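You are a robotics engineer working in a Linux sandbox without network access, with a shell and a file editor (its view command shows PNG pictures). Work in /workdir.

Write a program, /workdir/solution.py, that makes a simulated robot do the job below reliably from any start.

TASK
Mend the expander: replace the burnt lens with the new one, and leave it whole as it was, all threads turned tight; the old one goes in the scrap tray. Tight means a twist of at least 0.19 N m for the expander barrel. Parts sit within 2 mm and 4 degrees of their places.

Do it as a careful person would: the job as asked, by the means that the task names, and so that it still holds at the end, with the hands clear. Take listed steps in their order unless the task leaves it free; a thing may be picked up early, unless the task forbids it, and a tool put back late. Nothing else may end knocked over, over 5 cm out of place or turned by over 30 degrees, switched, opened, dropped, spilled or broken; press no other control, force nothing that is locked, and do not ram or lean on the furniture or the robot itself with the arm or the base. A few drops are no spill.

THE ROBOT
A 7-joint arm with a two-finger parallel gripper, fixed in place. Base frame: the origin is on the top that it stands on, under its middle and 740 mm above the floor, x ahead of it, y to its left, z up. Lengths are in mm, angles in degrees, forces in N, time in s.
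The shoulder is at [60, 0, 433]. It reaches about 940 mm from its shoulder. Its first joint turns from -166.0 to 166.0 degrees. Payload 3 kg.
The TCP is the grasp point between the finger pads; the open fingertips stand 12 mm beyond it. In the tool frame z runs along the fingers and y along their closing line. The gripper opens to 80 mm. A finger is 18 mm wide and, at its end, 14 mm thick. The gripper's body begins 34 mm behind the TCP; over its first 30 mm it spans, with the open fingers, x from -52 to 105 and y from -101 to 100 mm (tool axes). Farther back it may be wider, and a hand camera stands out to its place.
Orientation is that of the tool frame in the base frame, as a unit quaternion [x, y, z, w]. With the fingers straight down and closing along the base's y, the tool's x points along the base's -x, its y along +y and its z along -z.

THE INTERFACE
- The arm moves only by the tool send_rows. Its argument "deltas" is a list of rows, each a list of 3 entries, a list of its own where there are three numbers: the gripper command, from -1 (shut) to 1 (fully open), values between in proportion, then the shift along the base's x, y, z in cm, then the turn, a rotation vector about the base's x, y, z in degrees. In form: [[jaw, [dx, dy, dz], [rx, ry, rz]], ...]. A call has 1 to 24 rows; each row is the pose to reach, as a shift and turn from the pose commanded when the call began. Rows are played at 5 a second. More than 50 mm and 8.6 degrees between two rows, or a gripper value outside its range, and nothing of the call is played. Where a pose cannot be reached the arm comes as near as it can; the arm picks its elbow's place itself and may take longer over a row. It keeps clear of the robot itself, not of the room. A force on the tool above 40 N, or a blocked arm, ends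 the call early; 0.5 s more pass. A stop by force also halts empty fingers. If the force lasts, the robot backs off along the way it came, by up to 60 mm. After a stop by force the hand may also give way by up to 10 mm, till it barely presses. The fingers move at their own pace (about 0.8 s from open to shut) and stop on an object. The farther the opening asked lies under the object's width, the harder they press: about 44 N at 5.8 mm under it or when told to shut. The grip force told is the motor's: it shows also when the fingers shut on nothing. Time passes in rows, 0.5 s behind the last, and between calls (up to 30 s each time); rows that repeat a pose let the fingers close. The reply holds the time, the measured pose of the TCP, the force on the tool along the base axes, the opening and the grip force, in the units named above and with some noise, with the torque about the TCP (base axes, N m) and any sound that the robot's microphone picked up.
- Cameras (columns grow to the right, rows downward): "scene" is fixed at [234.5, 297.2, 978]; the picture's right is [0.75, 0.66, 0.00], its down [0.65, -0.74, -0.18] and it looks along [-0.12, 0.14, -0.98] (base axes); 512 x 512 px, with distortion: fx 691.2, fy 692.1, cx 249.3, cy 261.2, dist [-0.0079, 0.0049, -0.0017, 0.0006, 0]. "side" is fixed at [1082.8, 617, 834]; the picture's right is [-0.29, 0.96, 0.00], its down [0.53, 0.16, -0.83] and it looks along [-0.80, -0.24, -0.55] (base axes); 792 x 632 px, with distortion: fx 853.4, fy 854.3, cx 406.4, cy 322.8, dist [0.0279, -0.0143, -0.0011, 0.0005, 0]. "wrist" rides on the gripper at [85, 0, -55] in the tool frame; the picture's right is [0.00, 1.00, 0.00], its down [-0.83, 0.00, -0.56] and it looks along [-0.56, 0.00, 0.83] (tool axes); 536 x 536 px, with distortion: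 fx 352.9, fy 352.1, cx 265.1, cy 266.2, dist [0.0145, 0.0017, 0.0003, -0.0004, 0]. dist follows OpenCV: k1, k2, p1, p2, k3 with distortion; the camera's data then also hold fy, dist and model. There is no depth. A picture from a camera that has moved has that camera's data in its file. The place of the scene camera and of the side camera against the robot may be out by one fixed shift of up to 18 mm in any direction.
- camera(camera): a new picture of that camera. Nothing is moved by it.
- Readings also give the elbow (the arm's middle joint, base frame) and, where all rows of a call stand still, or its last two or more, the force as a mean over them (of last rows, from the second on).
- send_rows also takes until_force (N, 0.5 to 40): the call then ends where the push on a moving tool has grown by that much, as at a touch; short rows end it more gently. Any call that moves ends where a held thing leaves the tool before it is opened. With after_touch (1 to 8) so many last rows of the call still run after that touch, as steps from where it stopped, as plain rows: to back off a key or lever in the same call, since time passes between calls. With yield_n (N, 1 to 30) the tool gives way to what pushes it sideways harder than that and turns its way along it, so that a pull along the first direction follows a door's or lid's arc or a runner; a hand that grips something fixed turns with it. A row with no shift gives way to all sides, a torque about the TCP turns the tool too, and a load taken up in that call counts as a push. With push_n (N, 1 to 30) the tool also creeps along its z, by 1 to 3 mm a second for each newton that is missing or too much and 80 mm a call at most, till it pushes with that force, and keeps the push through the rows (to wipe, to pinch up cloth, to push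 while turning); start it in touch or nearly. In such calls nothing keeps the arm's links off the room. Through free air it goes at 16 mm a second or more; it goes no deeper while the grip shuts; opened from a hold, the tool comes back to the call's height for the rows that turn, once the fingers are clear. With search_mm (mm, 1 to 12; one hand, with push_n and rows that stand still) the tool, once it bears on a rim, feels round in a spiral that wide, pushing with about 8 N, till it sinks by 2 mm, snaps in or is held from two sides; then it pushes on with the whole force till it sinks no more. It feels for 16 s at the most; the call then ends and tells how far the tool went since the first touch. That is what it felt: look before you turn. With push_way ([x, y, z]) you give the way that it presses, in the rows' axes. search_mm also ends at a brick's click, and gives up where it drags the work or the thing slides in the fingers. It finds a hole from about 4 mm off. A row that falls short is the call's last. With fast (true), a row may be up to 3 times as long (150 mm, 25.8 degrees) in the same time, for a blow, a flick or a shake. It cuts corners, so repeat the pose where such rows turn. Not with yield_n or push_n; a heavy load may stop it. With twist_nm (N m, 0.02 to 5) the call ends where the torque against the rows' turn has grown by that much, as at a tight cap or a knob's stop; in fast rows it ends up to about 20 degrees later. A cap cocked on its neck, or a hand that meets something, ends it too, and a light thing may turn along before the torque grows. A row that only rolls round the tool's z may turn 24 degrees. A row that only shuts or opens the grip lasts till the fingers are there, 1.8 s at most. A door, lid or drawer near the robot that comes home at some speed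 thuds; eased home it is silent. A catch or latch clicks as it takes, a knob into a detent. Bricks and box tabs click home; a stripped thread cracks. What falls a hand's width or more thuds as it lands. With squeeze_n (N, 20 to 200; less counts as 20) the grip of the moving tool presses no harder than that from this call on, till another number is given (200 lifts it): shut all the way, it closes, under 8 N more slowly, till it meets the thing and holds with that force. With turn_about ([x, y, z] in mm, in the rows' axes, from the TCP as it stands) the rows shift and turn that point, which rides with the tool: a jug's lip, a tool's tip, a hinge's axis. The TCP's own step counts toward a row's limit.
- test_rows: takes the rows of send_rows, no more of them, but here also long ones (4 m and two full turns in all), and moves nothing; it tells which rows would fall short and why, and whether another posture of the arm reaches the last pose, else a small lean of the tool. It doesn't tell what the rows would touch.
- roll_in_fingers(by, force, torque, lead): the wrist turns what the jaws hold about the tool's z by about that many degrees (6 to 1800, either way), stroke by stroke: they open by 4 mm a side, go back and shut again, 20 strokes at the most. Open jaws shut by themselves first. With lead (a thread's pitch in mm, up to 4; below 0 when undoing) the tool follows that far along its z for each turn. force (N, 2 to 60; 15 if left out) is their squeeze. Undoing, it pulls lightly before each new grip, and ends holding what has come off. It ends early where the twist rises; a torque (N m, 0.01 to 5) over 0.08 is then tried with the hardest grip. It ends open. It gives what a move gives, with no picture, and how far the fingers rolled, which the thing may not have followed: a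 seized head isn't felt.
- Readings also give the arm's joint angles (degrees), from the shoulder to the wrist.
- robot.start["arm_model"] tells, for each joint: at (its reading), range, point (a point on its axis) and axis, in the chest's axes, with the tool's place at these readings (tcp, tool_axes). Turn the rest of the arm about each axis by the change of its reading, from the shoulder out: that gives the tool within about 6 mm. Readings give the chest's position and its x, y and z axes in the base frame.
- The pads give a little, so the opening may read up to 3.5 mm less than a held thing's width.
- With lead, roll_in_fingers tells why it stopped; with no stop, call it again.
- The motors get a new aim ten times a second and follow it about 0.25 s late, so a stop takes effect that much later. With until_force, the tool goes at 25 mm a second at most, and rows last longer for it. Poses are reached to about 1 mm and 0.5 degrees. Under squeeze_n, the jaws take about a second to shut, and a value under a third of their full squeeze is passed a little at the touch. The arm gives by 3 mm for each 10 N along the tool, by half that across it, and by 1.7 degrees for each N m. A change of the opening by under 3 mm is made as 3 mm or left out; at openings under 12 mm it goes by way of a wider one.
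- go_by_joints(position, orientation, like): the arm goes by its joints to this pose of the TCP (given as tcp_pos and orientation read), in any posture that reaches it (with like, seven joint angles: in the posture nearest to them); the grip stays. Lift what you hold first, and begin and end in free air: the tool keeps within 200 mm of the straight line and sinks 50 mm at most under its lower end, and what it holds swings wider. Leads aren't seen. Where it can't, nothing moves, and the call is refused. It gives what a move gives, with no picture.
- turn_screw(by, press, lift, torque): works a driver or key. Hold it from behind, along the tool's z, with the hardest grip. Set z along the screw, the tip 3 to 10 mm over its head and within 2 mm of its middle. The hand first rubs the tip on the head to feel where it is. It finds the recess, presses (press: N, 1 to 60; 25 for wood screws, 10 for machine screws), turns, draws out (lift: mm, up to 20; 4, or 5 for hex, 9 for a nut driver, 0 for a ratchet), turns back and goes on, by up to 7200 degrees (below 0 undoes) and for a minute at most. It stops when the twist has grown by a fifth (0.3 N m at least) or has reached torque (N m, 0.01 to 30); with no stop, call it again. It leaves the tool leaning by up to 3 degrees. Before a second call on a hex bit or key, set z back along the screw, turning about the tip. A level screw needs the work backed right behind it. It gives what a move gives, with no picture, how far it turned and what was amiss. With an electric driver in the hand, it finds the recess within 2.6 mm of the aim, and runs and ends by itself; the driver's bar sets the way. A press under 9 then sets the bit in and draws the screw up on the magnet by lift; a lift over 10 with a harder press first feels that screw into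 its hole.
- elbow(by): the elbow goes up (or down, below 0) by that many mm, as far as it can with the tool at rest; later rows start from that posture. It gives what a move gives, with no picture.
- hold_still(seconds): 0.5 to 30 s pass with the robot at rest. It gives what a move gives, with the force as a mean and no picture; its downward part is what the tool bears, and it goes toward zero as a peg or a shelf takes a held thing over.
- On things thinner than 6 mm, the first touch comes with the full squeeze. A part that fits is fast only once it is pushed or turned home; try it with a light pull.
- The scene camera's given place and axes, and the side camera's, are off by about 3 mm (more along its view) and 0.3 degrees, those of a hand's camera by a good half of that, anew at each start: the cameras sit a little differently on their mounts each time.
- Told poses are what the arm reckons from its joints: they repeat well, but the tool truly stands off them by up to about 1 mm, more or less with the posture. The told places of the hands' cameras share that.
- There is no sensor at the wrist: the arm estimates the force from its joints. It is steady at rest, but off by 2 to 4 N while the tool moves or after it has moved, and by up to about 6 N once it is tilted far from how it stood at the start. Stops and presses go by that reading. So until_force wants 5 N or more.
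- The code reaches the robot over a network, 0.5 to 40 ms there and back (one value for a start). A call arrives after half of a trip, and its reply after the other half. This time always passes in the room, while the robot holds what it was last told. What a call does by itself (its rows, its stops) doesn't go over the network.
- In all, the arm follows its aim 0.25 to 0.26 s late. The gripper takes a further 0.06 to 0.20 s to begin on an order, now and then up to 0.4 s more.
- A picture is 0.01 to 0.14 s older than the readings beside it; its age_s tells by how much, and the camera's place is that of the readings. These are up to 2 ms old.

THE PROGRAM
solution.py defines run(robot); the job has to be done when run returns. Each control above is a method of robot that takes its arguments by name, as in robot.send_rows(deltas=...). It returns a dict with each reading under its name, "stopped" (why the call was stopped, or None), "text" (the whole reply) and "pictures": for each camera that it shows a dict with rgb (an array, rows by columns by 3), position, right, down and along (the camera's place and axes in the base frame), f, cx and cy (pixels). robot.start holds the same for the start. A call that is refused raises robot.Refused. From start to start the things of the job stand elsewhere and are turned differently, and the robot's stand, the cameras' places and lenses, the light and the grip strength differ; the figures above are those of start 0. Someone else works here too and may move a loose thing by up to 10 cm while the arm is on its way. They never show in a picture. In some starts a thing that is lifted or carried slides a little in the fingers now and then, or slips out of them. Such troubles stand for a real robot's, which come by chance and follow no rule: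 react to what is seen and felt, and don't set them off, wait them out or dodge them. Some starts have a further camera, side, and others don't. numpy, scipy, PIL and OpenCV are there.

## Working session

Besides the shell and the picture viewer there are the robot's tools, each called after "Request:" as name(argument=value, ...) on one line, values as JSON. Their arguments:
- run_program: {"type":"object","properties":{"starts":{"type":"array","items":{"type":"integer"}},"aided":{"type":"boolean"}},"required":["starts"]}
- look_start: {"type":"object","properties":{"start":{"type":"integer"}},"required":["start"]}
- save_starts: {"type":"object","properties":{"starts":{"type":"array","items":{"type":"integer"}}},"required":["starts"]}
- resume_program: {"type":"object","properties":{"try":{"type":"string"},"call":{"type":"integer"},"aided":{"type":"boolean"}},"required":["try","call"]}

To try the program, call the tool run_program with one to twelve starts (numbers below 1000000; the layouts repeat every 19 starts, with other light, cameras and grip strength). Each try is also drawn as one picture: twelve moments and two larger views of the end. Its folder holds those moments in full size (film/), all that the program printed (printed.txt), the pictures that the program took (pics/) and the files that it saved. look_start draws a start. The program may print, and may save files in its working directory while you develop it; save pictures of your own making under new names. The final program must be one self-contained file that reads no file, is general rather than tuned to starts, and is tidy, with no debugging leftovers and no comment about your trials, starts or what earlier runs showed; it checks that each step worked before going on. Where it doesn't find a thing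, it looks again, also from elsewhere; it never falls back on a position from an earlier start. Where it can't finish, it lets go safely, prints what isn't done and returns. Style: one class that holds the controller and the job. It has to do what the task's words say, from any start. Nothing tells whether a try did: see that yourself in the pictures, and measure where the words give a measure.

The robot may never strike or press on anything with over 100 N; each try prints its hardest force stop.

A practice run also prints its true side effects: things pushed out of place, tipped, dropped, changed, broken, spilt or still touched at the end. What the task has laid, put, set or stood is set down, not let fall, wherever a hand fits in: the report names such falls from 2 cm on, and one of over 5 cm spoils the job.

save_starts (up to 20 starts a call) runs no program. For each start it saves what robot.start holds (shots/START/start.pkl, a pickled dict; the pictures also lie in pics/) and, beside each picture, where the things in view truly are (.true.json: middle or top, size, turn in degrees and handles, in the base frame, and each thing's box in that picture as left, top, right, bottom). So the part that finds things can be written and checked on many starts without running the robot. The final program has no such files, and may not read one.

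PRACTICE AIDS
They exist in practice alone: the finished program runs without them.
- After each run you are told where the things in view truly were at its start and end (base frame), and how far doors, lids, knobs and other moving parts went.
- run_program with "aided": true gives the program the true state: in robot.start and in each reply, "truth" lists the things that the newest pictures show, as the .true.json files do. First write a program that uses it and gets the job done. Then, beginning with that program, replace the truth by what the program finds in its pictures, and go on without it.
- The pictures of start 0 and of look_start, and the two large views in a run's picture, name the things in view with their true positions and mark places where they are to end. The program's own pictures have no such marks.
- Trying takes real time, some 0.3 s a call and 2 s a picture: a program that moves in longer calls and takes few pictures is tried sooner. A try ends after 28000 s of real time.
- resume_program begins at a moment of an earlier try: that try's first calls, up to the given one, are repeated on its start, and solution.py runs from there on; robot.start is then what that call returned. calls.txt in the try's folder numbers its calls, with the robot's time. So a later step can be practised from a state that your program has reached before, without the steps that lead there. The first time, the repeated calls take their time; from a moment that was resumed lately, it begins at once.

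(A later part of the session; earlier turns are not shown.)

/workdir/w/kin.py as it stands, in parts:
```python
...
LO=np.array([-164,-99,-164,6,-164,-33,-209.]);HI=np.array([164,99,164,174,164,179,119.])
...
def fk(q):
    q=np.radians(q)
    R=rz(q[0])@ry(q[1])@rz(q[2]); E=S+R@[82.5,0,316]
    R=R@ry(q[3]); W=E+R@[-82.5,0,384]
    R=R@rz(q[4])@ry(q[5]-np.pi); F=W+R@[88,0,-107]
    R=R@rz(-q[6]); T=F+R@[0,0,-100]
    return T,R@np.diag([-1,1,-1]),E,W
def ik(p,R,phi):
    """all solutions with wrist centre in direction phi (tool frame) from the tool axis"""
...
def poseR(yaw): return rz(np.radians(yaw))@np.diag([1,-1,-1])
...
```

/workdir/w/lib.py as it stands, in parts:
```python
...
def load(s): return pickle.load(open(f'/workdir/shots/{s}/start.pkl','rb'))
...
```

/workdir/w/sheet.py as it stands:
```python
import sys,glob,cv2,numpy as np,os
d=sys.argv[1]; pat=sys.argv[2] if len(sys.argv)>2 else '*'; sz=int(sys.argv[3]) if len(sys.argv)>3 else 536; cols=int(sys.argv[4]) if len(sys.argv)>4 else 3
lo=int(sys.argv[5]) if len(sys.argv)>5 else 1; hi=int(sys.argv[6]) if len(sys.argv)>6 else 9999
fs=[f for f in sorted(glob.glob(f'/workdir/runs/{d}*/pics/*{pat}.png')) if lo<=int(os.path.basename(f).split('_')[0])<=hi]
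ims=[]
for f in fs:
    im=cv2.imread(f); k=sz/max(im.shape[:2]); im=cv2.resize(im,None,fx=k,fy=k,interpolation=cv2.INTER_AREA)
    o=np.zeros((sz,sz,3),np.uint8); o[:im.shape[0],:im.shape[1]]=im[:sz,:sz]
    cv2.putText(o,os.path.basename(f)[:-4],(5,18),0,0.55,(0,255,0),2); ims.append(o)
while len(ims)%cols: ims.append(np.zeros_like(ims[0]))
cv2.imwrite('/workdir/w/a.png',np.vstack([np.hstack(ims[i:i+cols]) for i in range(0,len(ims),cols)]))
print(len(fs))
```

Request:
run_program(starts=[13,14,15,16,17,18,19,21,24,34], aided=true)

```text
start 13: the program ran to its end; ended at 6 s after 8 calls; force stops 0; side effects: none; picture: runs/016_start13/film.png
truly, at the start (base frame, mm): new lens middle [441.0, -29.0, 9.0], turned 178.0 degrees; output lens middle [280.0, 47.0, 83.0], turned 0.0 degrees; pressure ring middle [280.0, 47.0, 95.0], turned 0.0 degrees; expander barrel middle [280.0, 47.0, 69.0], turned 0.0 degrees; exp scrap top [401.0, 124.0, 4.0], turned -67.0 degrees; slotted post middle [635.0, 157.0, 55.0], turned -2.0 degrees; scrap tray middle [401.0, 124.0, 13.0], turned -67.0 degrees; expander leaflet middle [409.0, 341.0, 133.0], turned 6.0 degrees; guard roof middle [670.0, 12.0, 16.0], turned 0.0 degrees; beam dump middle [725.0, 157.0, 18.0], turned 0.0 degrees
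truly, at the end (base frame, mm): new lens middle [441.0, -29.0, 9.0], turned 178.0 degrees; output lens middle [280.0, 47.0, 83.0], turned 0.0 degrees; pressure ring middle [280.0, 47.0, 95.0], turned 0.0 degrees; expander barrel middle [280.0, 47.0, 69.0], turned 0.0 degrees; exp scrap top [401.0, 124.0, 4.0], turned -67.0 degrees; expander leaflet middle [409.0, 341.0, 133.0], turned 6.0 degrees; scrap tray middle [401.0, 124.0, 13.0], turned -67.0 degrees; slotted post middle [635.0, 157.0, 55.0], turned -2.0 degrees
[0.] [-0.3  0.1 -0.9]
gbj 3.0 [425.1, -106.2, 400.1] [-16.2 -14.7   0.  137.   -0.   77.7   0. ] [-16.4, -14.9, 0.1, 137.1, 0.2, 77.6, -0.4] None
[0.] [-0.3 -0.  -0.9]
gbj 4.8 [437.9, 39.2, 399.9] [  5.8 -14.8   0.  137.   -0.   77.7   0. ] [5.5, -14.6, 0.4, 136.8, 0.1, 78.1, -0.1] None
[0.] [-0.3 -0.2 -0.9]
gbj 6.3 [395.7, 177.8, 400.0] [ 27.8 -14.8   0.  137.   -0.   77.7   0. ] [27.5, -14.7, 0.3, 136.9, 0.0, 77.8, -0.3] None

start 14: the program ran to its end; ended at 8 s after 8 calls; force stops 0; side effects: none; picture: runs/016_start14/film.png
truly, at the start (base frame, mm): new lens middle [38.0, -449.0, 9.0], turned 152.0 degrees; output lens middle [97.0, -280.0, 83.0], turned -90.0 degrees; pressure ring middle [97.0, -280.0, 95.0], turned -90.0 degrees; expander barrel middle [97.0, -280.0, 69.0], turned -90.0 degrees; exp scrap top [206.0, -402.0, 4.0], turned -53.0 degrees; guard roof middle [62.0, -670.0, 16.0], turned -90.0 degrees
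truly, at the end (base frame, mm): new lens middle [38.0, -449.0, 9.0], turned 152.0 degrees; output lens middle [97.0, -280.0, 83.0], turned -90.0 degrees; pressure ring middle [97.0, -280.0, 95.0], turned -90.0 degrees; expander barrel middle [97.0, -280.0, 69.0], turned -90.0 degrees; exp scrap top [206.0, -402.0, 4.0], turned -53.0 degrees; expander leaflet middle [403.0, -389.0, 133.0], turned -88.0 degrees; scrap tray middle [206.0, -402.0, 13.0], turned -53.0 degrees
[0.] [ 0.1  0.3 -0.9]
gbj 4.7 [-52.8, -363.0, 400.2] [-107.2  -14.8   -0.   137.     0.    77.8   -0. ] [-105.9, -14.8, -1.3, 136.9, -0.2, 77.8, 0.3] None
[0.] [-0.   0.3 -0.9]
gbj 6.1 [92.0, -378.8, 400.4] [-85.2 -14.7  -0.  137.    0.   77.8  -0. ] [-82.2, -14.7, -2.8, 136.9, -0.7, 77.9, 0.7] None
[0.] [-0.2  0.3 -0.9]
gbj 7.6 [231.6, -338.8, 400.0] [-63.3 -14.7  -0.  137.    0.   77.8  -0. ] [-64.8, -14.9, 1.6, 137.1, 0.3, 77.7, -0.3] None

start 15: the program ran to its end; ended at 6 s after 8 calls; force stops 0; side effects: none; picture: runs/016_start15/film.png
truly, at the start (base frame, mm): new lens middle [384.0, 212.0, 9.0], turned -87.0 degrees; output lens middle [200.0, 196.0, 83.0], turned 45.0 degrees; pressure ring middle [200.0, 196.0, 95.0], turned 45.0 degrees; expander barrel middle [200.0, 196.0, 69.0], turned 45.0 degrees; exp scrap top [305.0, 326.0, 4.0], turned -137.0 degrees; expander leaflet middle [61.0, 472.0, 133.0], turned 44.0 degrees; scrap tray middle [305.0, 326.0, 13.0], turned -137.0 degrees; slotted post middle [373.0, 525.0, 55.0], turned 43.0 degrees
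truly, at the end (base frame, mm): new lens middle [384.0, 212.0, 9.0], turned -87.0 degrees; output lens middle [200.0, 196.0, 83.0], turned 45.0 degrees; pressure ring middle [200.0, 196.0, 95.0], turned 45.0 degrees; expander barrel middle [200.0, 196.0, 69.0], turned 45.0 degrees; exp scrap top [305.0, 326.0, 4.0], turned -137.0 degrees; expander leaflet middle [61.0, 472.0, 133.0], turned 44.0 degrees; scrap tray middle [305.0, 326.0, 13.0], turned -137.0 degrees; slotted post middle [373.0, 525.0, 55.0], turned 43.0 degrees
[0.] [-0.3 -0.2 -0.9]
gbj 3.7 [399.0, 172.2, 400.0] [ 26.9 -14.7  -0.  137.   -0.   77.8  -0. ] [28.1, -14.6, -1.1, 136.9, -0.1, 77.9, 0.1] None
[0.] [-0.2 -0.3 -0.9]
gbj 5.0 [308.7, 287.1, 399.7] [ 48.9 -14.7  -0.  137.   -0.   77.8  -0. ] [47.5, -14.8, 1.4, 137.1, 0.4, 77.6, -0.2] None
[0.] [-0.1 -0.3 -0.9]
gbj 6.4 [183.3, 359.6, 399.3] [ 70.9 -14.8  -0.  137.   -0.   77.8  -0. ] [68.4, -14.6, 2.5, 136.9, 0.5, 77.8, -0.5] None

start 16: the program ran to its end; ended at 7 s after 8 calls; force stops 0; side effects: none; picture: runs/016_start16/film.png
truly, at the start (base frame, mm): new lens middle [27.0, -398.0, 9.0], turned -161.0 degrees; output lens middle [97.0, -280.0, 83.0], turned -90.0 degrees; pressure ring middle [97.0, -280.0, 95.0], turned -90.0 degrees; expander barrel middle [97.0, -280.0, 69.0], turned -90.0 degrees; exp scrap top [188.0, -436.0, 4.0], turned -84.0 degrees; expander leaflet middle [381.0, -274.0, 133.0], turned -84.0 degrees; scrap tray middle [188.0, -436.0, 13.0], turned -84.0 degrees; slotted post middle [207.0, -635.0, 55.0], turned -92.0 degrees
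truly, at the end (base frame, mm): new lens middle [27.0, -398.0, 9.0], turned -161.0 degrees; output lens middle [97.0, -280.0, 83.0], turned -90.0 degrees; pressure ring middle [97.0, -280.0, 95.0], turned -90.0 degrees; expander barrel middle [97.0, -280.0, 69.0], turned -90.0 degrees; exp scrap top [188.0, -436.0, 4.0], turned -84.0 degrees; expander leaflet middle [381.0, -274.0, 133.0], turned -84.0 degrees; scrap tray middle [188.0, -436.0, 13.0], turned -84.0 degrees
[0.] [ 0.1  0.3 -0.9]
gbj 3.5 [-3.4, -374.4, 400.3] [-99.5 -14.8  -0.  137.   -0.   77.7  -0. ] [-101.1, -14.8, 1.4, 136.9, 0.4, 77.9, -0.3] None
[0.] [-0.1  0.3 -0.9]
gbj 5.0 [142.9, -370.6, 400.3] [-77.5 -14.8  -0.  137.   -0.   77.7  -0. ] [-75.3, -14.7, -2.1, 136.9, -0.3, 77.9, 0.4] None
[0.] [-0.2  0.3 -0.9]
gbj 6.5 [275.5, -313.2, 399.9] [-55.5 -14.8  -0.  137.   -0.   77.7  -0. ] [-56.6, -14.7, 1.2, 136.9, 0.1, 77.8, -0.1] None

start 17: the program ran to its end; ended at 7 s after 8 calls; force stops 0; side effects: none; picture: runs/016_start17/film.png
truly, at the start (base frame, mm): new lens middle [186.0, -254.0, 9.0], turned 31.0 degrees; output lens middle [97.0, -280.0, 83.0], turned -90.0 degrees; pressure ring middle [97.0, -280.0, 95.0], turned -90.0 degrees; expander barrel middle [97.0, -280.0, 69.0], turned -90.0 degrees; exp scrap top [101.0, -466.0, 4.0], turned -60.0 degrees; scrap tray middle [101.0, -466.0, 13.0], turned -60.0 degrees; slotted post middle [207.0, -635.0, 55.0], turned -92.0 degrees; expander leaflet middle [355.0, -159.0, 133.0], turned -83.0 degrees
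truly, at the end (base frame, mm): new lens middle [186.0, -254.0, 9.0], turned 31.0 degrees; output lens middle [97.0, -280.0, 83.0], turned -90.0 degrees; pressure ring middle [97.0, -280.0, 95.0], turned -90.0 degrees; expander barrel middle [97.0, -280.0, 69.0], turned -90.0 degrees; exp scrap top [101.0, -466.0, 4.0], turned -60.0 degrees; expander leaflet middle [355.0, -159.0, 133.0], turned -83.0 degrees; scrap tray middle [101.0, -466.0, 13.0], turned -60.0 degrees; slotted post middle [207.0, -635.0, 55.0], turned -92.0 degrees
[0.] [ 0.1  0.3 -0.9]
gbj 4.1 [-97.2, -346.3, 400.1] [-114.4  -14.8    0.   137.    -0.    77.8   -0. ] [-110.9, -14.7, -3.4, 136.9, -0.7, 77.9, 0.7] None
[0.] [ 0.   0.3 -0.9]
gbj 5.5 [44.7, -379.9, 400.0] [-92.4 -14.8   0.  137.   -0.   77.8  -0. ] [-91.4, -14.6, -0.9, 136.8, -0.1, 78.0, 0.3] None
[0.] [-0.1  0.3 -0.9]
gbj 6.9 [187.7, -358.1, 399.9] [-70.4 -14.8   0.  137.   -0.   77.8  -0. ] [-68.7, -14.7, -1.6, 136.9, -0.4, 77.8, 0.2] None

start 18: the program ran to its end; ended at 6 s after 8 calls; force stops 0; side effects: none; picture: runs/016_start18/film.png
truly, at the start (base frame, mm): new lens middle [273.0, -64.0, 9.0], turned -81.0 degrees; output lens middle [280.0, 97.0, 83.0], turned 0.0 degrees; pressure ring middle [280.0, 97.0, 95.0], turned 0.0 degrees; expander barrel middle [280.0, 97.0, 69.0], turned 0.0 degrees; exp scrap top [478.0, 146.0, 4.0], turned -116.0 degrees; scrap tray middle [478.0, 146.0, 13.0], turned -116.0 degrees; slotted post middle [635.0, 207.0, 55.0], turned -2.0 degrees; expander leaflet middle [209.0, 384.0, 133.0], turned 12.0 degrees
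truly, at the end (base frame, mm): new lens middle [273.0, -64.0, 9.0], turned -81.0 degrees; output lens middle [280.0, 97.0, 83.0], turned 0.0 degrees; pressure ring middle [280.0, 97.0, 95.0], turned 0.0 degrees; expander barrel middle [280.0, 97.0, 69.0], turned 0.0 degrees; exp scrap top [478.0, 146.0, 4.0], turned -116.0 degrees; scrap tray middle [478.0, 146.0, 13.0], turned -116.0 degrees; slotted post middle [635.0, 207.0, 55.0], turned -2.0 degrees; expander leaflet middle [209.0, 384.0, 133.0], turned 12.0 degrees
[0.] [-0.3  0.1 -0.9]
gbj 3.3 [416.2, -132.3, 400.0] [-20.2 -14.7   0.  137.    0.   77.8  -0. ] [-19.3, -14.7, -1.0, 137.0, -0.4, 77.8, 0.4] None
[0.] [-0.3 -0.  -0.9]
gbj 4.8 [439.9, 11.7, 400.0] [  1.8 -14.7   0.  137.    0.   77.8  -0.1] [1.2, -14.8, 0.5, 137.0, 0.1, 77.7, -0.1] None
[0.] [-0.3 -0.1 -0.9]
gbj 6.2 [407.5, 153.1, 399.8] [ 23.8 -14.7   0.  137.   -0.   77.8  -0.1] [23.0, -14.7, 0.8, 137.0, 0.1, 77.8, -0.4] None

start 19: the program ran to its end; ended at 7 s after 8 calls; force stops 0; side effects: none; picture: runs/016_start19/film.png
truly, at the start (base frame, mm): new lens middle [234.0, 335.0, 9.0], turned 35.0 degrees; output lens middle [94.0, 302.0, 83.0], turned 45.0 degrees; pressure ring middle [94.0, 302.0, 95.0], turned 45.0 degrees; expander barrel middle [94.0, 302.0, 69.0], turned 45.0 degrees; exp scrap top [122.0, 473.0, 4.0], turned 52.0 degrees
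truly, at the end (base frame, mm): new lens middle [234.0, 335.0, 9.0], turned 35.0 degrees; output lens middle [94.0, 302.0, 83.0], turned 45.0 degrees; pressure ring middle [94.0, 302.0, 95.0], turned 45.0 degrees; expander barrel middle [94.0, 302.0, 69.0], turned 45.0 degrees; exp scrap top [122.0, 473.0, 4.0], turned 52.0 degrees; expander leaflet middle [-66.0, 603.0, 133.0], turned 42.0 degrees
[0.] [-0.1 -0.3 -0.9]
gbj 3.1 [188.3, 357.8, 400.2] [ 70.2 -14.8   0.  137.   -0.   77.7   0. ] [67.7, -14.8, 2.5, 137.0, 0.5, 77.7, -0.5] None
[0.] [ 0.  -0.3 -0.9]
gbj 4.7 [44.8, 380.0, 400.1] [ 92.2 -14.8   0.  137.   -0.   77.7   0. ] [92.7, -14.8, -0.5, 137.1, -0.1, 77.6, 0.2] None
[0.] [ 0.1 -0.3 -0.9]
gbj 6.8 [-94.9, 346.8, 399.9] [114.2 -14.8   0.  137.   -0.   77.7   0. ] [109.9, -14.8, 3.9, 137.0, 0.9, 77.8, -1.0] None

start 21: the program ran to its end; ended at 7 s after 8 calls; force stops 0; side effects: none; picture: runs/016_start21/film.png
truly, at the start (base frame, mm): new lens middle [262.0, -25.0, 9.0], turned 94.0 degrees; output lens middle [280.0, 47.0, 83.0], turned 0.0 degrees; pressure ring middle [280.0, 47.0, 95.0], turned 0.0 degrees; expander barrel middle [280.0, 47.0, 69.0], turned 0.0 degrees; exp scrap top [495.0, 92.0, 4.0], turned -2.0 degrees; expander leaflet middle [165.0, 327.0, 133.0], turned -12.0 degrees; slotted post middle [635.0, 157.0, 55.0], turned -2.0 degrees; scrap tray middle [495.0, 92.0, 13.0], turned -2.0 degrees
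truly, at the end (base frame, mm): new lens middle [262.0, -25.0, 9.0], turned 94.0 degrees; output lens middle [280.0, 47.0, 83.0], turned 0.0 degrees; pressure ring middle [280.0, 47.0, 95.0], turned 0.0 degrees; expander barrel middle [280.0, 47.0, 69.0], turned 0.0 degrees; exp scrap top [495.0, 92.0, 4.0], turned -2.0 degrees; expander leaflet middle [165.0, 327.0, 133.0], turned -12.0 degrees; scrap tray middle [495.0, 92.0, 13.0], turned -2.0 degrees; slotted post middle [635.0, 157.0, 55.0], turned -2.0 degrees
[0.] [-0.3  0.1 -0.9]
gbj 3.9 [426.5, -98.9, 400.2] [-15.1 -14.8   0.  137.   -0.   77.8  -0. ] [-15.3, -14.8, 0.2, 137.0, 0.1, 77.8, -0.4] None
[0.] [-0.3 -0.  -0.9]
gbj 5.3 [437.2, 46.3, 400.1] [  6.9 -14.8   0.  137.   -0.   77.8  -0. ] [6.9, -14.7, 0.3, 136.9, -0.4, 77.9, 0.2] None
[0.] [-0.3 -0.2 -0.9]
gbj 6.9 [391.8, 184.3, 400.0] [ 28.9 -14.7   0.  137.   -0.   77.8  -0. ] [28.4, -14.8, 0.6, 137.1, 0.2, 77.8, 0.0] None

start 24: the program ran to its end; ended at 8 s after 8 calls; force stops 0; side effects: none; picture: runs/016_start24/film.png
truly, at the start (base frame, mm): new lens middle [64.0, 331.0, 9.0], turned -2.0 degrees; output lens middle [129.0, 267.0, 83.0], turned 45.0 degrees; pressure ring middle [129.0, 267.0, 95.0], turned 45.0 degrees; expander barrel middle [129.0, 267.0, 69.0], turned 45.0 degrees; exp scrap top [282.0, 204.0, 4.0], turned -112.0 degrees; expander leaflet middle [-78.0, 443.0, 133.0], turned 54.0 degrees
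truly, at the end (base frame, mm): new lens middle [64.0, 331.0, 9.0], turned -2.0 degrees; output lens middle [129.0, 267.0, 83.0], turned 45.0 degrees; pressure ring middle [129.0, 267.0, 95.0], turned 45.0 degrees; expander barrel middle [129.0, 267.0, 69.0], turned 45.0 degrees; exp scrap top [282.0, 204.0, 4.0], turned -112.0 degrees; expander leaflet middle [-78.0, 443.0, 133.0], turned 54.0 degrees
[0.] [-0.2 -0.3 -0.9]
gbj 4.5 [305.1, 290.4, 400.4] [ 49.9 -14.8  -0.  137.    0.   77.8  -0. ] [49.8, -14.7, 0.0, 136.9, 0.1, 77.9, -0.1] None
[0.] [-0.1 -0.3 -0.9]
gbj 6.1 [178.1, 361.6, 400.0] [ 71.9 -14.8  -0.  137.    0.   77.8  -0. ] [69.6, -14.8, 2.2, 137.0, 0.5, 77.7, -0.6] None
[0.] [ 0.  -0.3 -0.9]
gbj 7.7 [33.9, 378.5, 399.9] [ 93.9 -14.8  -0.  137.    0.   77.8  -0. ] [95.0, -14.7, -1.0, 136.9, -0.2, 78.0, 0.2] None

start 34: the program ran to its end; ended at 7 s after 8 calls; force stops 0; side effects: none; picture: runs/016_start34/film.png
truly, at the start (base frame, mm): new lens middle [385.0, 212.0, 9.0], turned -87.0 degrees; output lens middle [200.0, 196.0, 83.0], turned 45.0 degrees; pressure ring middle [200.0, 196.0, 95.0], turned 45.0 degrees; expander barrel middle [200.0, 196.0, 69.0], turned 45.0 degrees; exp scrap top [305.0, 325.0, 4.0], turned -137.0 degrees; expander leaflet middle [61.0, 472.0, 133.0], turned 44.0 degrees; slotted post middle [373.0, 525.0, 55.0], turned 43.0 degrees; scrap tray middle [305.0, 325.0, 13.0], turned -137.0 degrees; beam dump middle [437.0, 588.0, 18.0], turned 45.0 degrees
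truly, at the end (base frame, mm): new lens middle [385.0, 212.0, 9.0], turned -87.0 degrees; output lens middle [200.0, 196.0, 83.0], turned 45.0 degrees; pressure ring middle [200.0, 196.0, 95.0], turned 45.0 degrees; expander barrel middle [200.0, 196.0, 69.0], turned 45.0 degrees; exp scrap top [305.0, 325.0, 4.0], turned -137.0 degrees; expander leaflet middle [61.0, 472.0, 133.0], turned 44.0 degrees; scrap tray middle [305.0, 325.0, 13.0], turned -137.0 degrees; slotted post middle [373.0, 525.0, 55.0], turned 43.0 degrees
[0.] [-0.3 -0.2 -0.9]
gbj 4.3 [400.4, 168.9, 399.6] [ 26.5 -14.8  -0.  137.    0.   77.8  -0. ] [27.9, -14.8, -1.5, 137.0, -0.3, 77.7, 0.3] None
[0.] [-0.2 -0.3 -0.9]
gbj 5.9 [311.7, 284.5, 399.7] [ 48.5 -14.8  -0.  137.    0.   77.8  -0. ] [46.8, -14.6, 1.6, 136.8, 0.4, 78.0, -0.4] None
[0.] [-0.1 -0.3 -0.9]
gbj 7.3 [186.8, 357.9, 399.4] [ 70.5 -14.8  -0.  137.    0.   77.8  -0. ] [68.4, -14.7, 2.0, 137.0, 0.5, 77.9, -0.3] None
```

```bash
cd /workdir; cat > w/m2.py <<'E'
import sys,glob,cv2,numpy as np,pickle
fs=sorted(glob.glob('/workdir/runs/01[456]_start*/log.pkl'),key=lambda f:int(f.split('start')[1].split('/')[0]))
lo,hi=int(sys.argv[1]),int(sys.argv[2]); k=int(sys.argv[3])
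ims=[]
for f in fs[lo:hi]:
    L=pickle.load(open(f,'rb')); im=cv2.resize(L[k]['pictures']['wrist']['rgb'][...,::-1],(400,400),interpolation=cv2.INTER_AREA)
    cv2.putText(im,f.split('/')[3],(5,18),0,0.55,(0,255,0),2); ims.append(im)
while len(ims)%4: ims.append(np.zeros_like(ims[0]))
cv2.imwrite('w/a.png',np.vstack([np.hstack(ims[i:i+4]) for i in range(0,len(ims),4)]))
E
python3 w/m2.py 0 12 1
```

```text
(no output)
```

View /workdir/w/a.png

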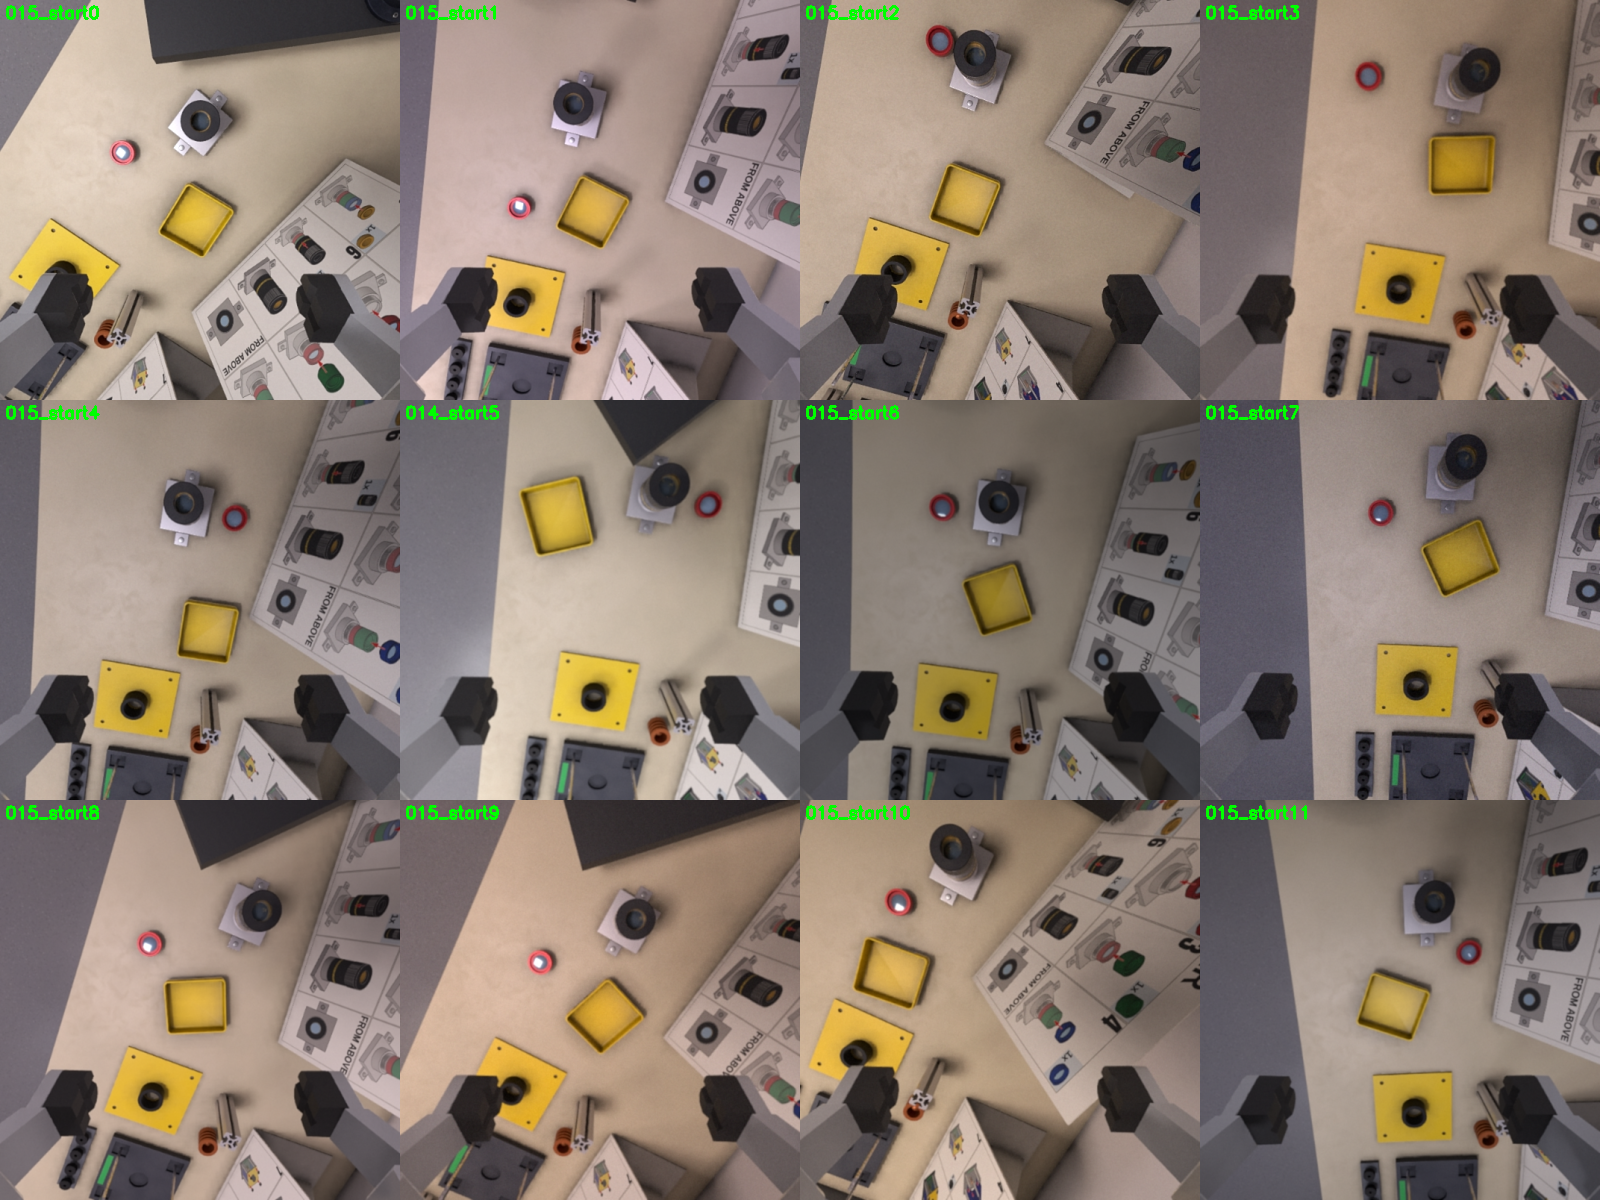

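```bash
cd /workdir; python3 w/m2.py 12 24 1
```

```text
(no output)
```

View /workdir/w/a.png

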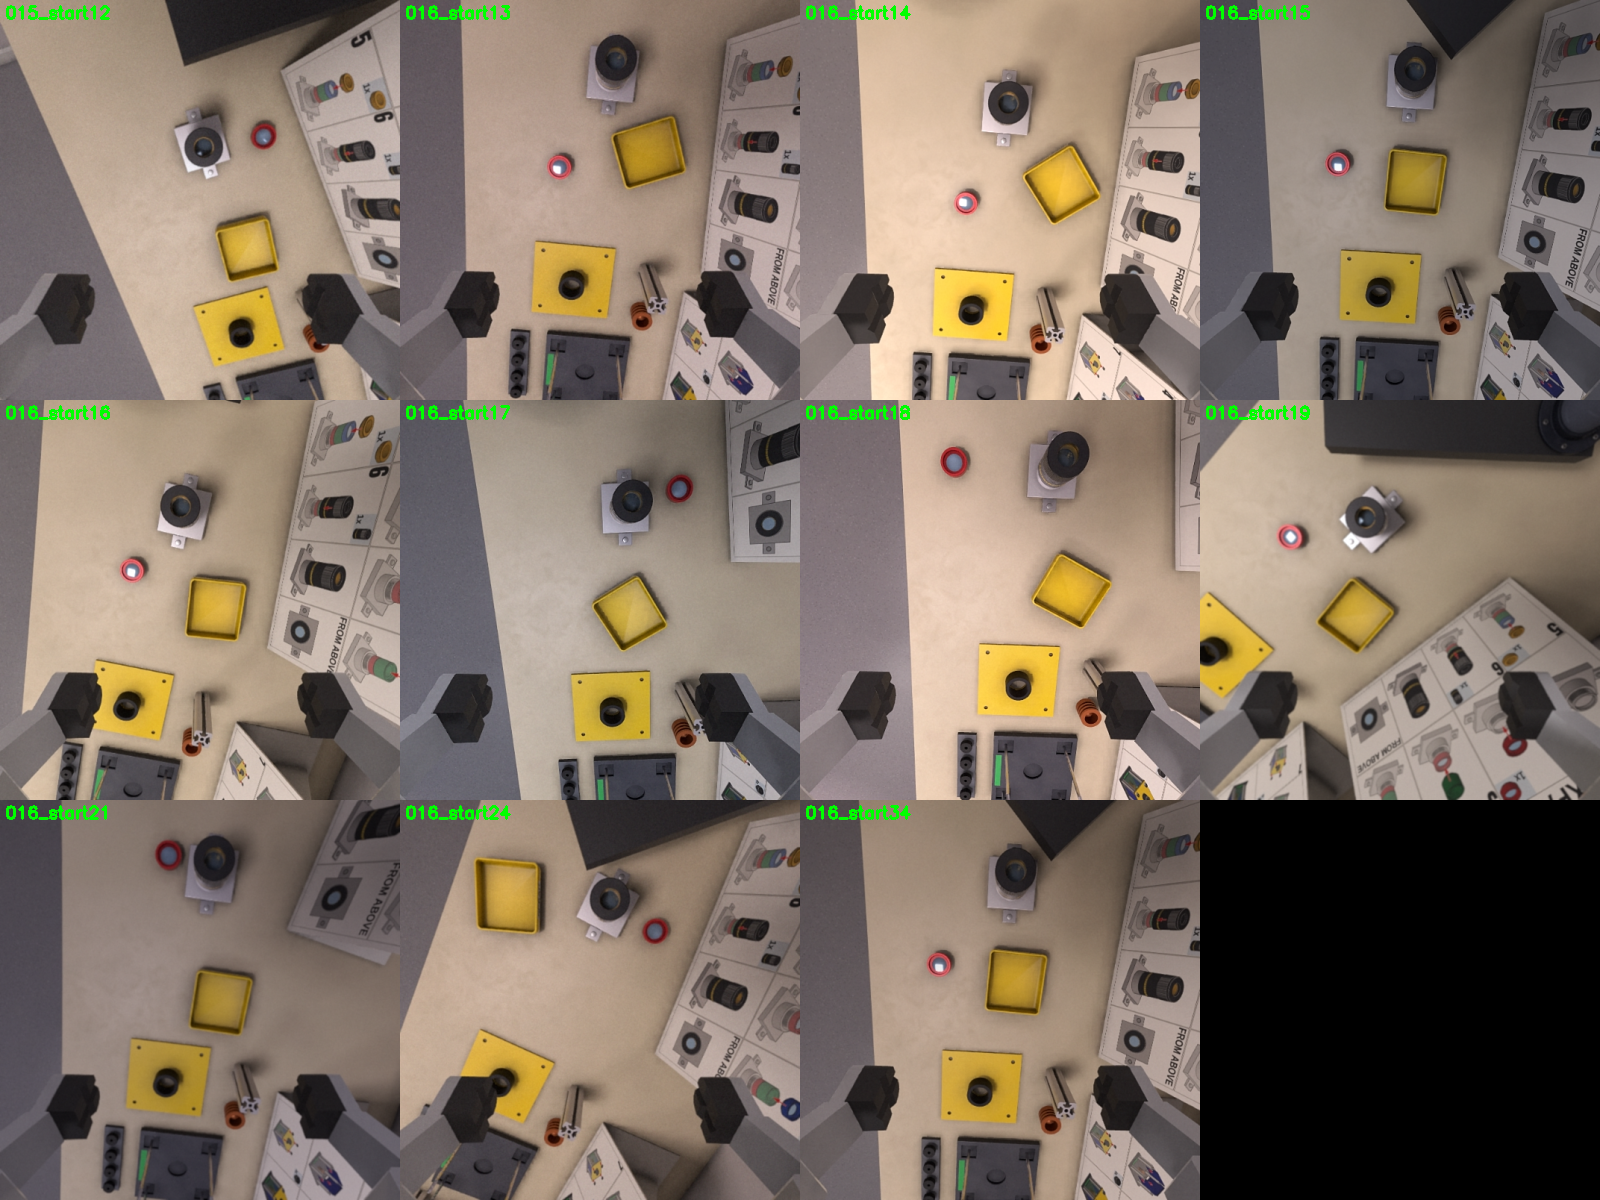

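```bash
cd /workdir; cat > w/k3.py <<'E'
import sys; sys.path.insert(0,'w')
from kin import *
import cv2
img=np.full((5*200,3*500,3),255,np.uint8)
names=[]
for zi,z in enumerate((19,55,110,180,230)):
    for r in range(180,580,4):
        for ph in np.arange(0,181,1.0):
            for q in ik(np.array([60+r,0,z]),poseR(0),np.radians(180-ph)):
                if q[1]<0: continue
                T,R,E,W=fk(q)
                if E[2]<520: continue
                m=np.minimum(q-LO,HI-q)[1:6].min()
                if m<0: continue
                c=(0,0,255) if m<5 else (0,160,255) if m<10 else (0,200,0) if m<20 else (200,100,0)
                for k,val in enumerate((ph,abs(q[4]),abs(q[2]))):
                    cv2.circle(img,(k*500+int((r-180)*1.2)+10,zi*200+195-int(val)),1,c,-1)
    for k in range(3):
        cv2.putText(img,f'z{z} '+('phi','q5','q3')[k],(k*500+380,zi*200+20),0,0.5,(0,0,0),1)
        for r in range(200,600,100): cv2.line(img,(k*500+int((r-180)*1.2)+10,zi*200),(k*500+int((r-180)*1.2)+10,zi*200+200),(0,0,0),1)
        for v in (0,45,90,135,180): cv2.line(img,(k*500,zi*200+195-v),(k*500+495,zi*200+195-v),(120,120,120),1)
cv2.imwrite('w/a.png',img)
E
time python3 w/k3.py; python3 -c "
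import pickle;s=pickle.load(open('shots/0/start.pkl','rb'));print(s['arm_model']);print(s.keys())"
```

```text
{'at': [38.42, -29.49, 0.47, 154.15, 0.3, 55.36, 38.66], 'range': [[-164.0, 164.0], [-99.0, 99.0], [-164.0, 164.0], [6.0, 174.0], [-164.0, 164.0], [-33.0, 179.0], [-209.0, 119.0]], 'point': [[60.0, 0.0, 0.0], [60.0, 0.0, 0.0], [-61.9, -96.7, 275.1], [-6.0, -51.5, 315.7], [277.0, 175.5, 165.2], [277.0, 175.5, 165.2], [345.6, 230.4, 58.1]], 'axis': [[0.0, 0.0, 1.0], [-0.6214, 0.7835, 0.0], [-0.3856, -0.3059, 0.8705], [-0.627, 0.779, -0.004], [0.6422, 0.5139, -0.5687], [-0.6247, 0.7809, 0.0003], [-0.0005, -0.0001, -1.0]], 'slides': [False, False, False, False, False, False, False], 'tcp': [345.6, 230.4, -41.9], 'tool_axes': [[-1.0, 0.0, 0.0005], [0.0, 1.0, -0.0001], [-0.0005, -0.0001, -1.0]]}
dict_keys(['stopped', 'text', 'time_s', 'tcp_pos', 'orientation', 'contact_force', 'wrist_torque', 'width', 'finger_force', 'joint angles', 'elbow', 'chest position', 'chest axes', 'pictures', 'arm_model'])
real	1m21.857s
user	1m21.577s
sys	0m0.240s
```

View /workdir/w/a.png

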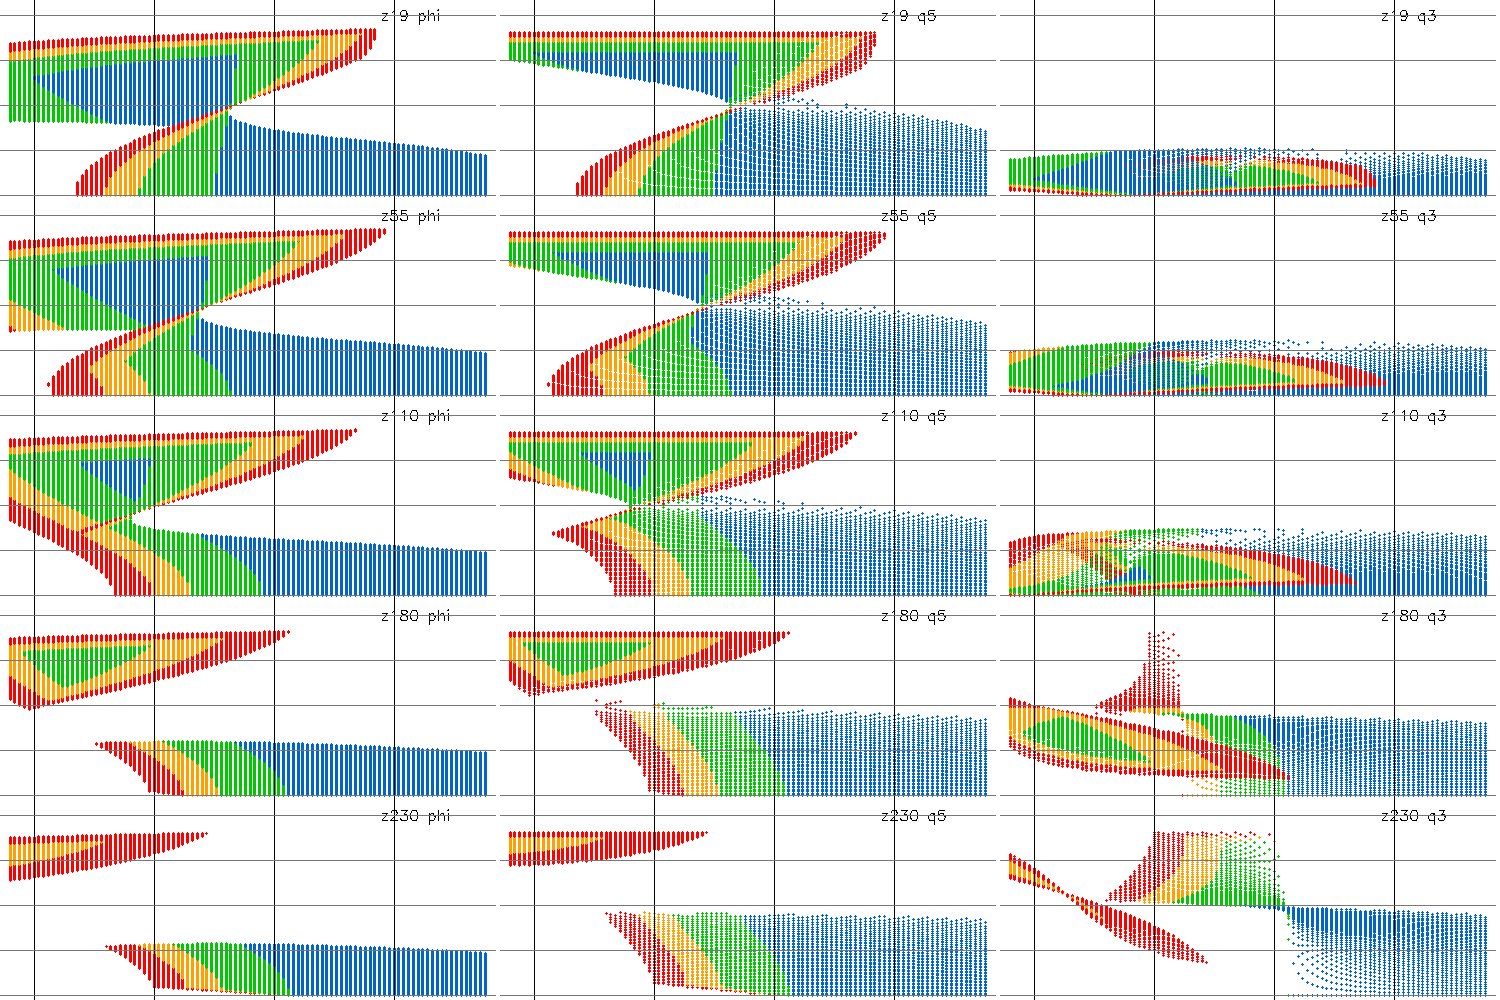

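```bash
cd /workdir; python3 w/sheet.py 010 wrist 400 4 1 9999; ls runs/010*/pics/*wrist.png | wc -l; for r in 003 005 006 007 008; do ls runs/$r*/pics/*wrist.png | wc -l; done
```

```text
16
16
6
6
31
22
14
```

View /workdir/w/a.png

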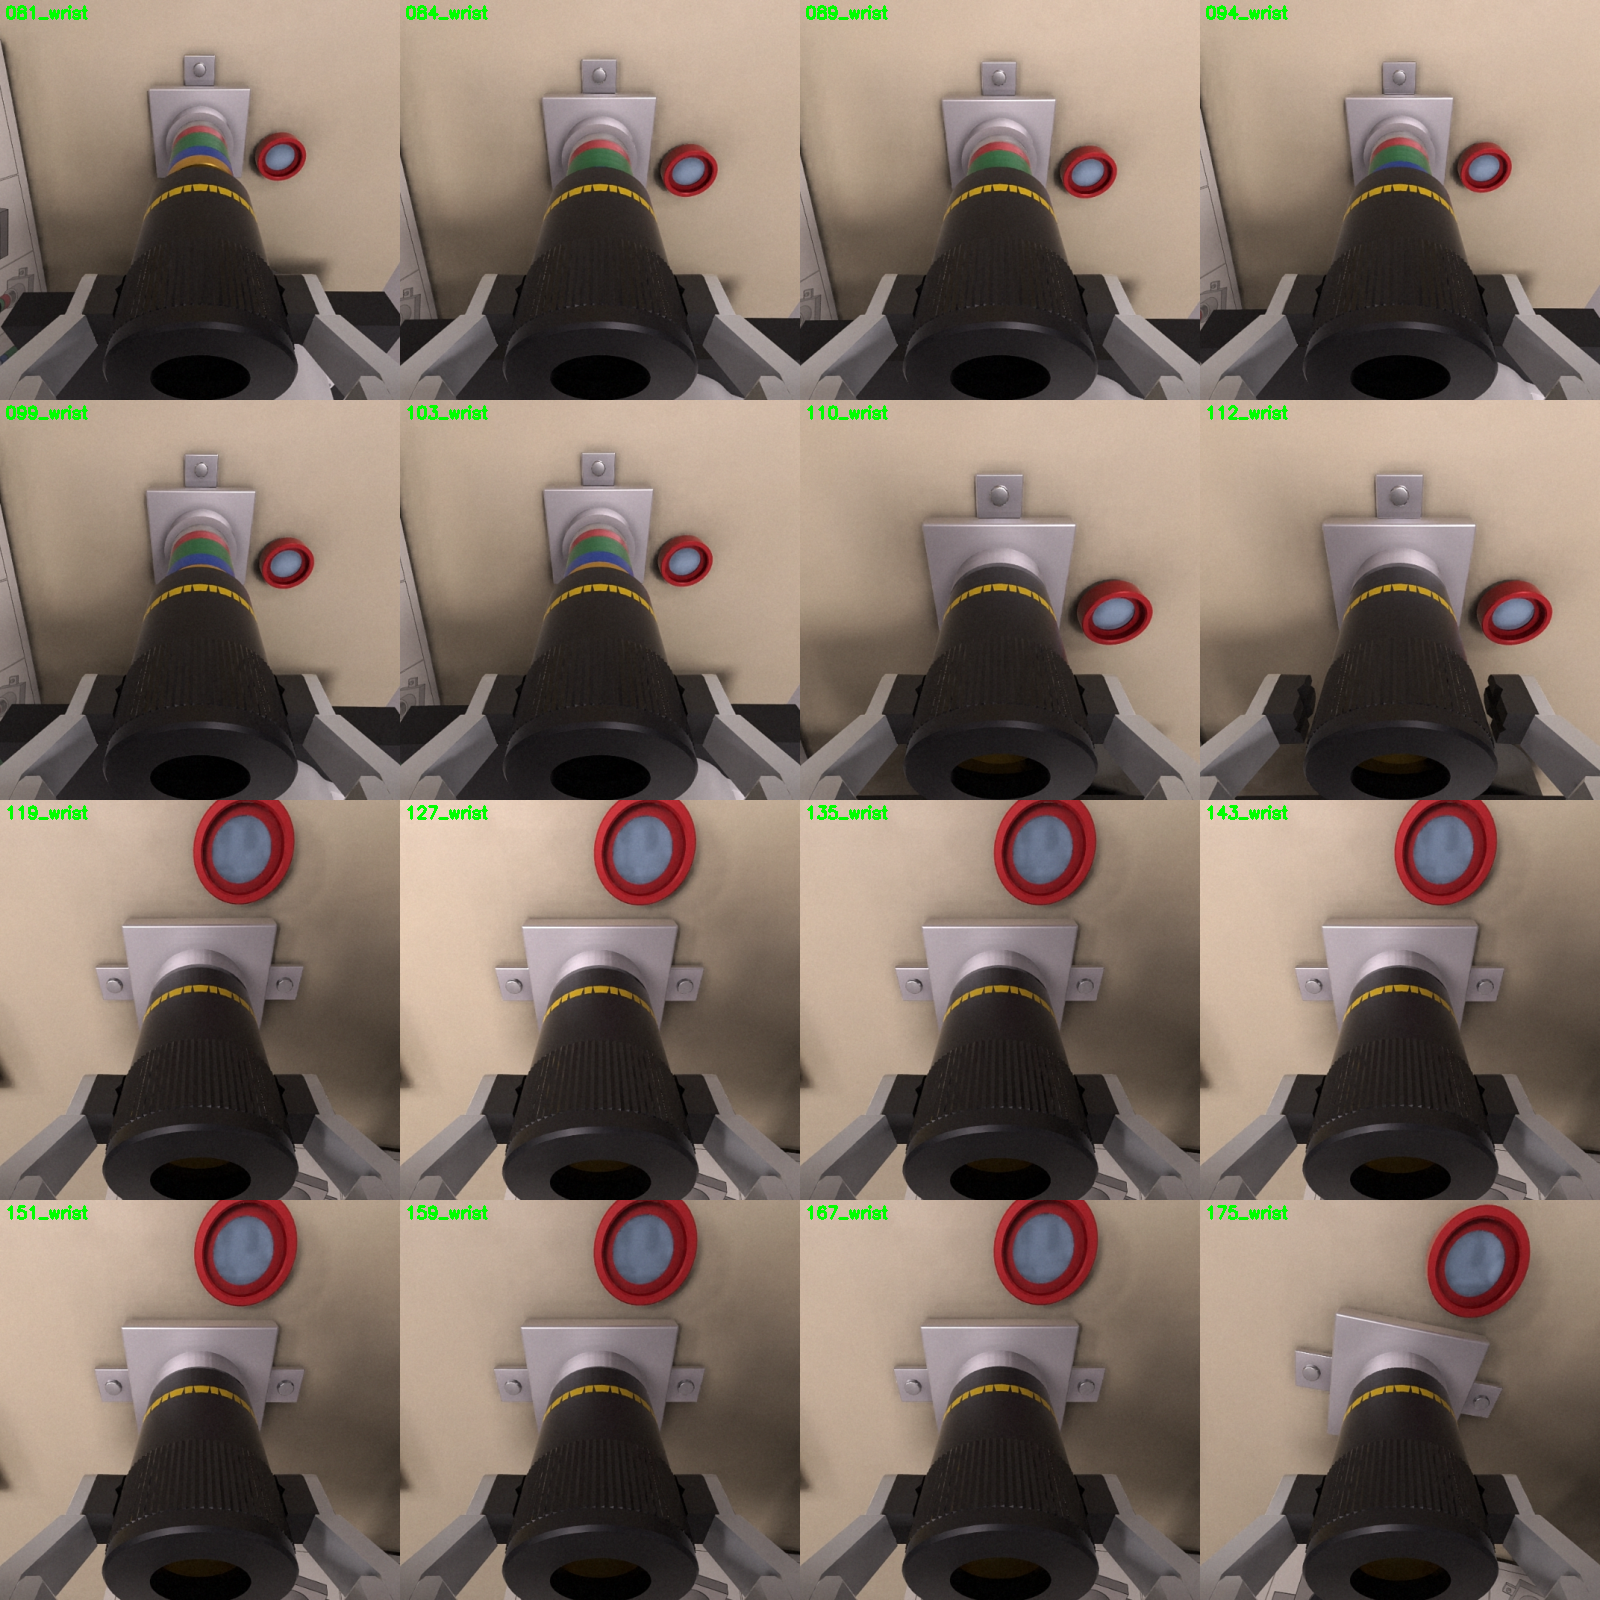

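```bash
cd /workdir; python3 w/sheet.py 006 wrist 320 5 1 9999; python3 -c "
import cv2;a=cv2.imread('w/a.png');print(a.shape);cv2.imwrite('w/a.png',a[:1920])"
```

```text
31
(2240, 1600, 3)
```

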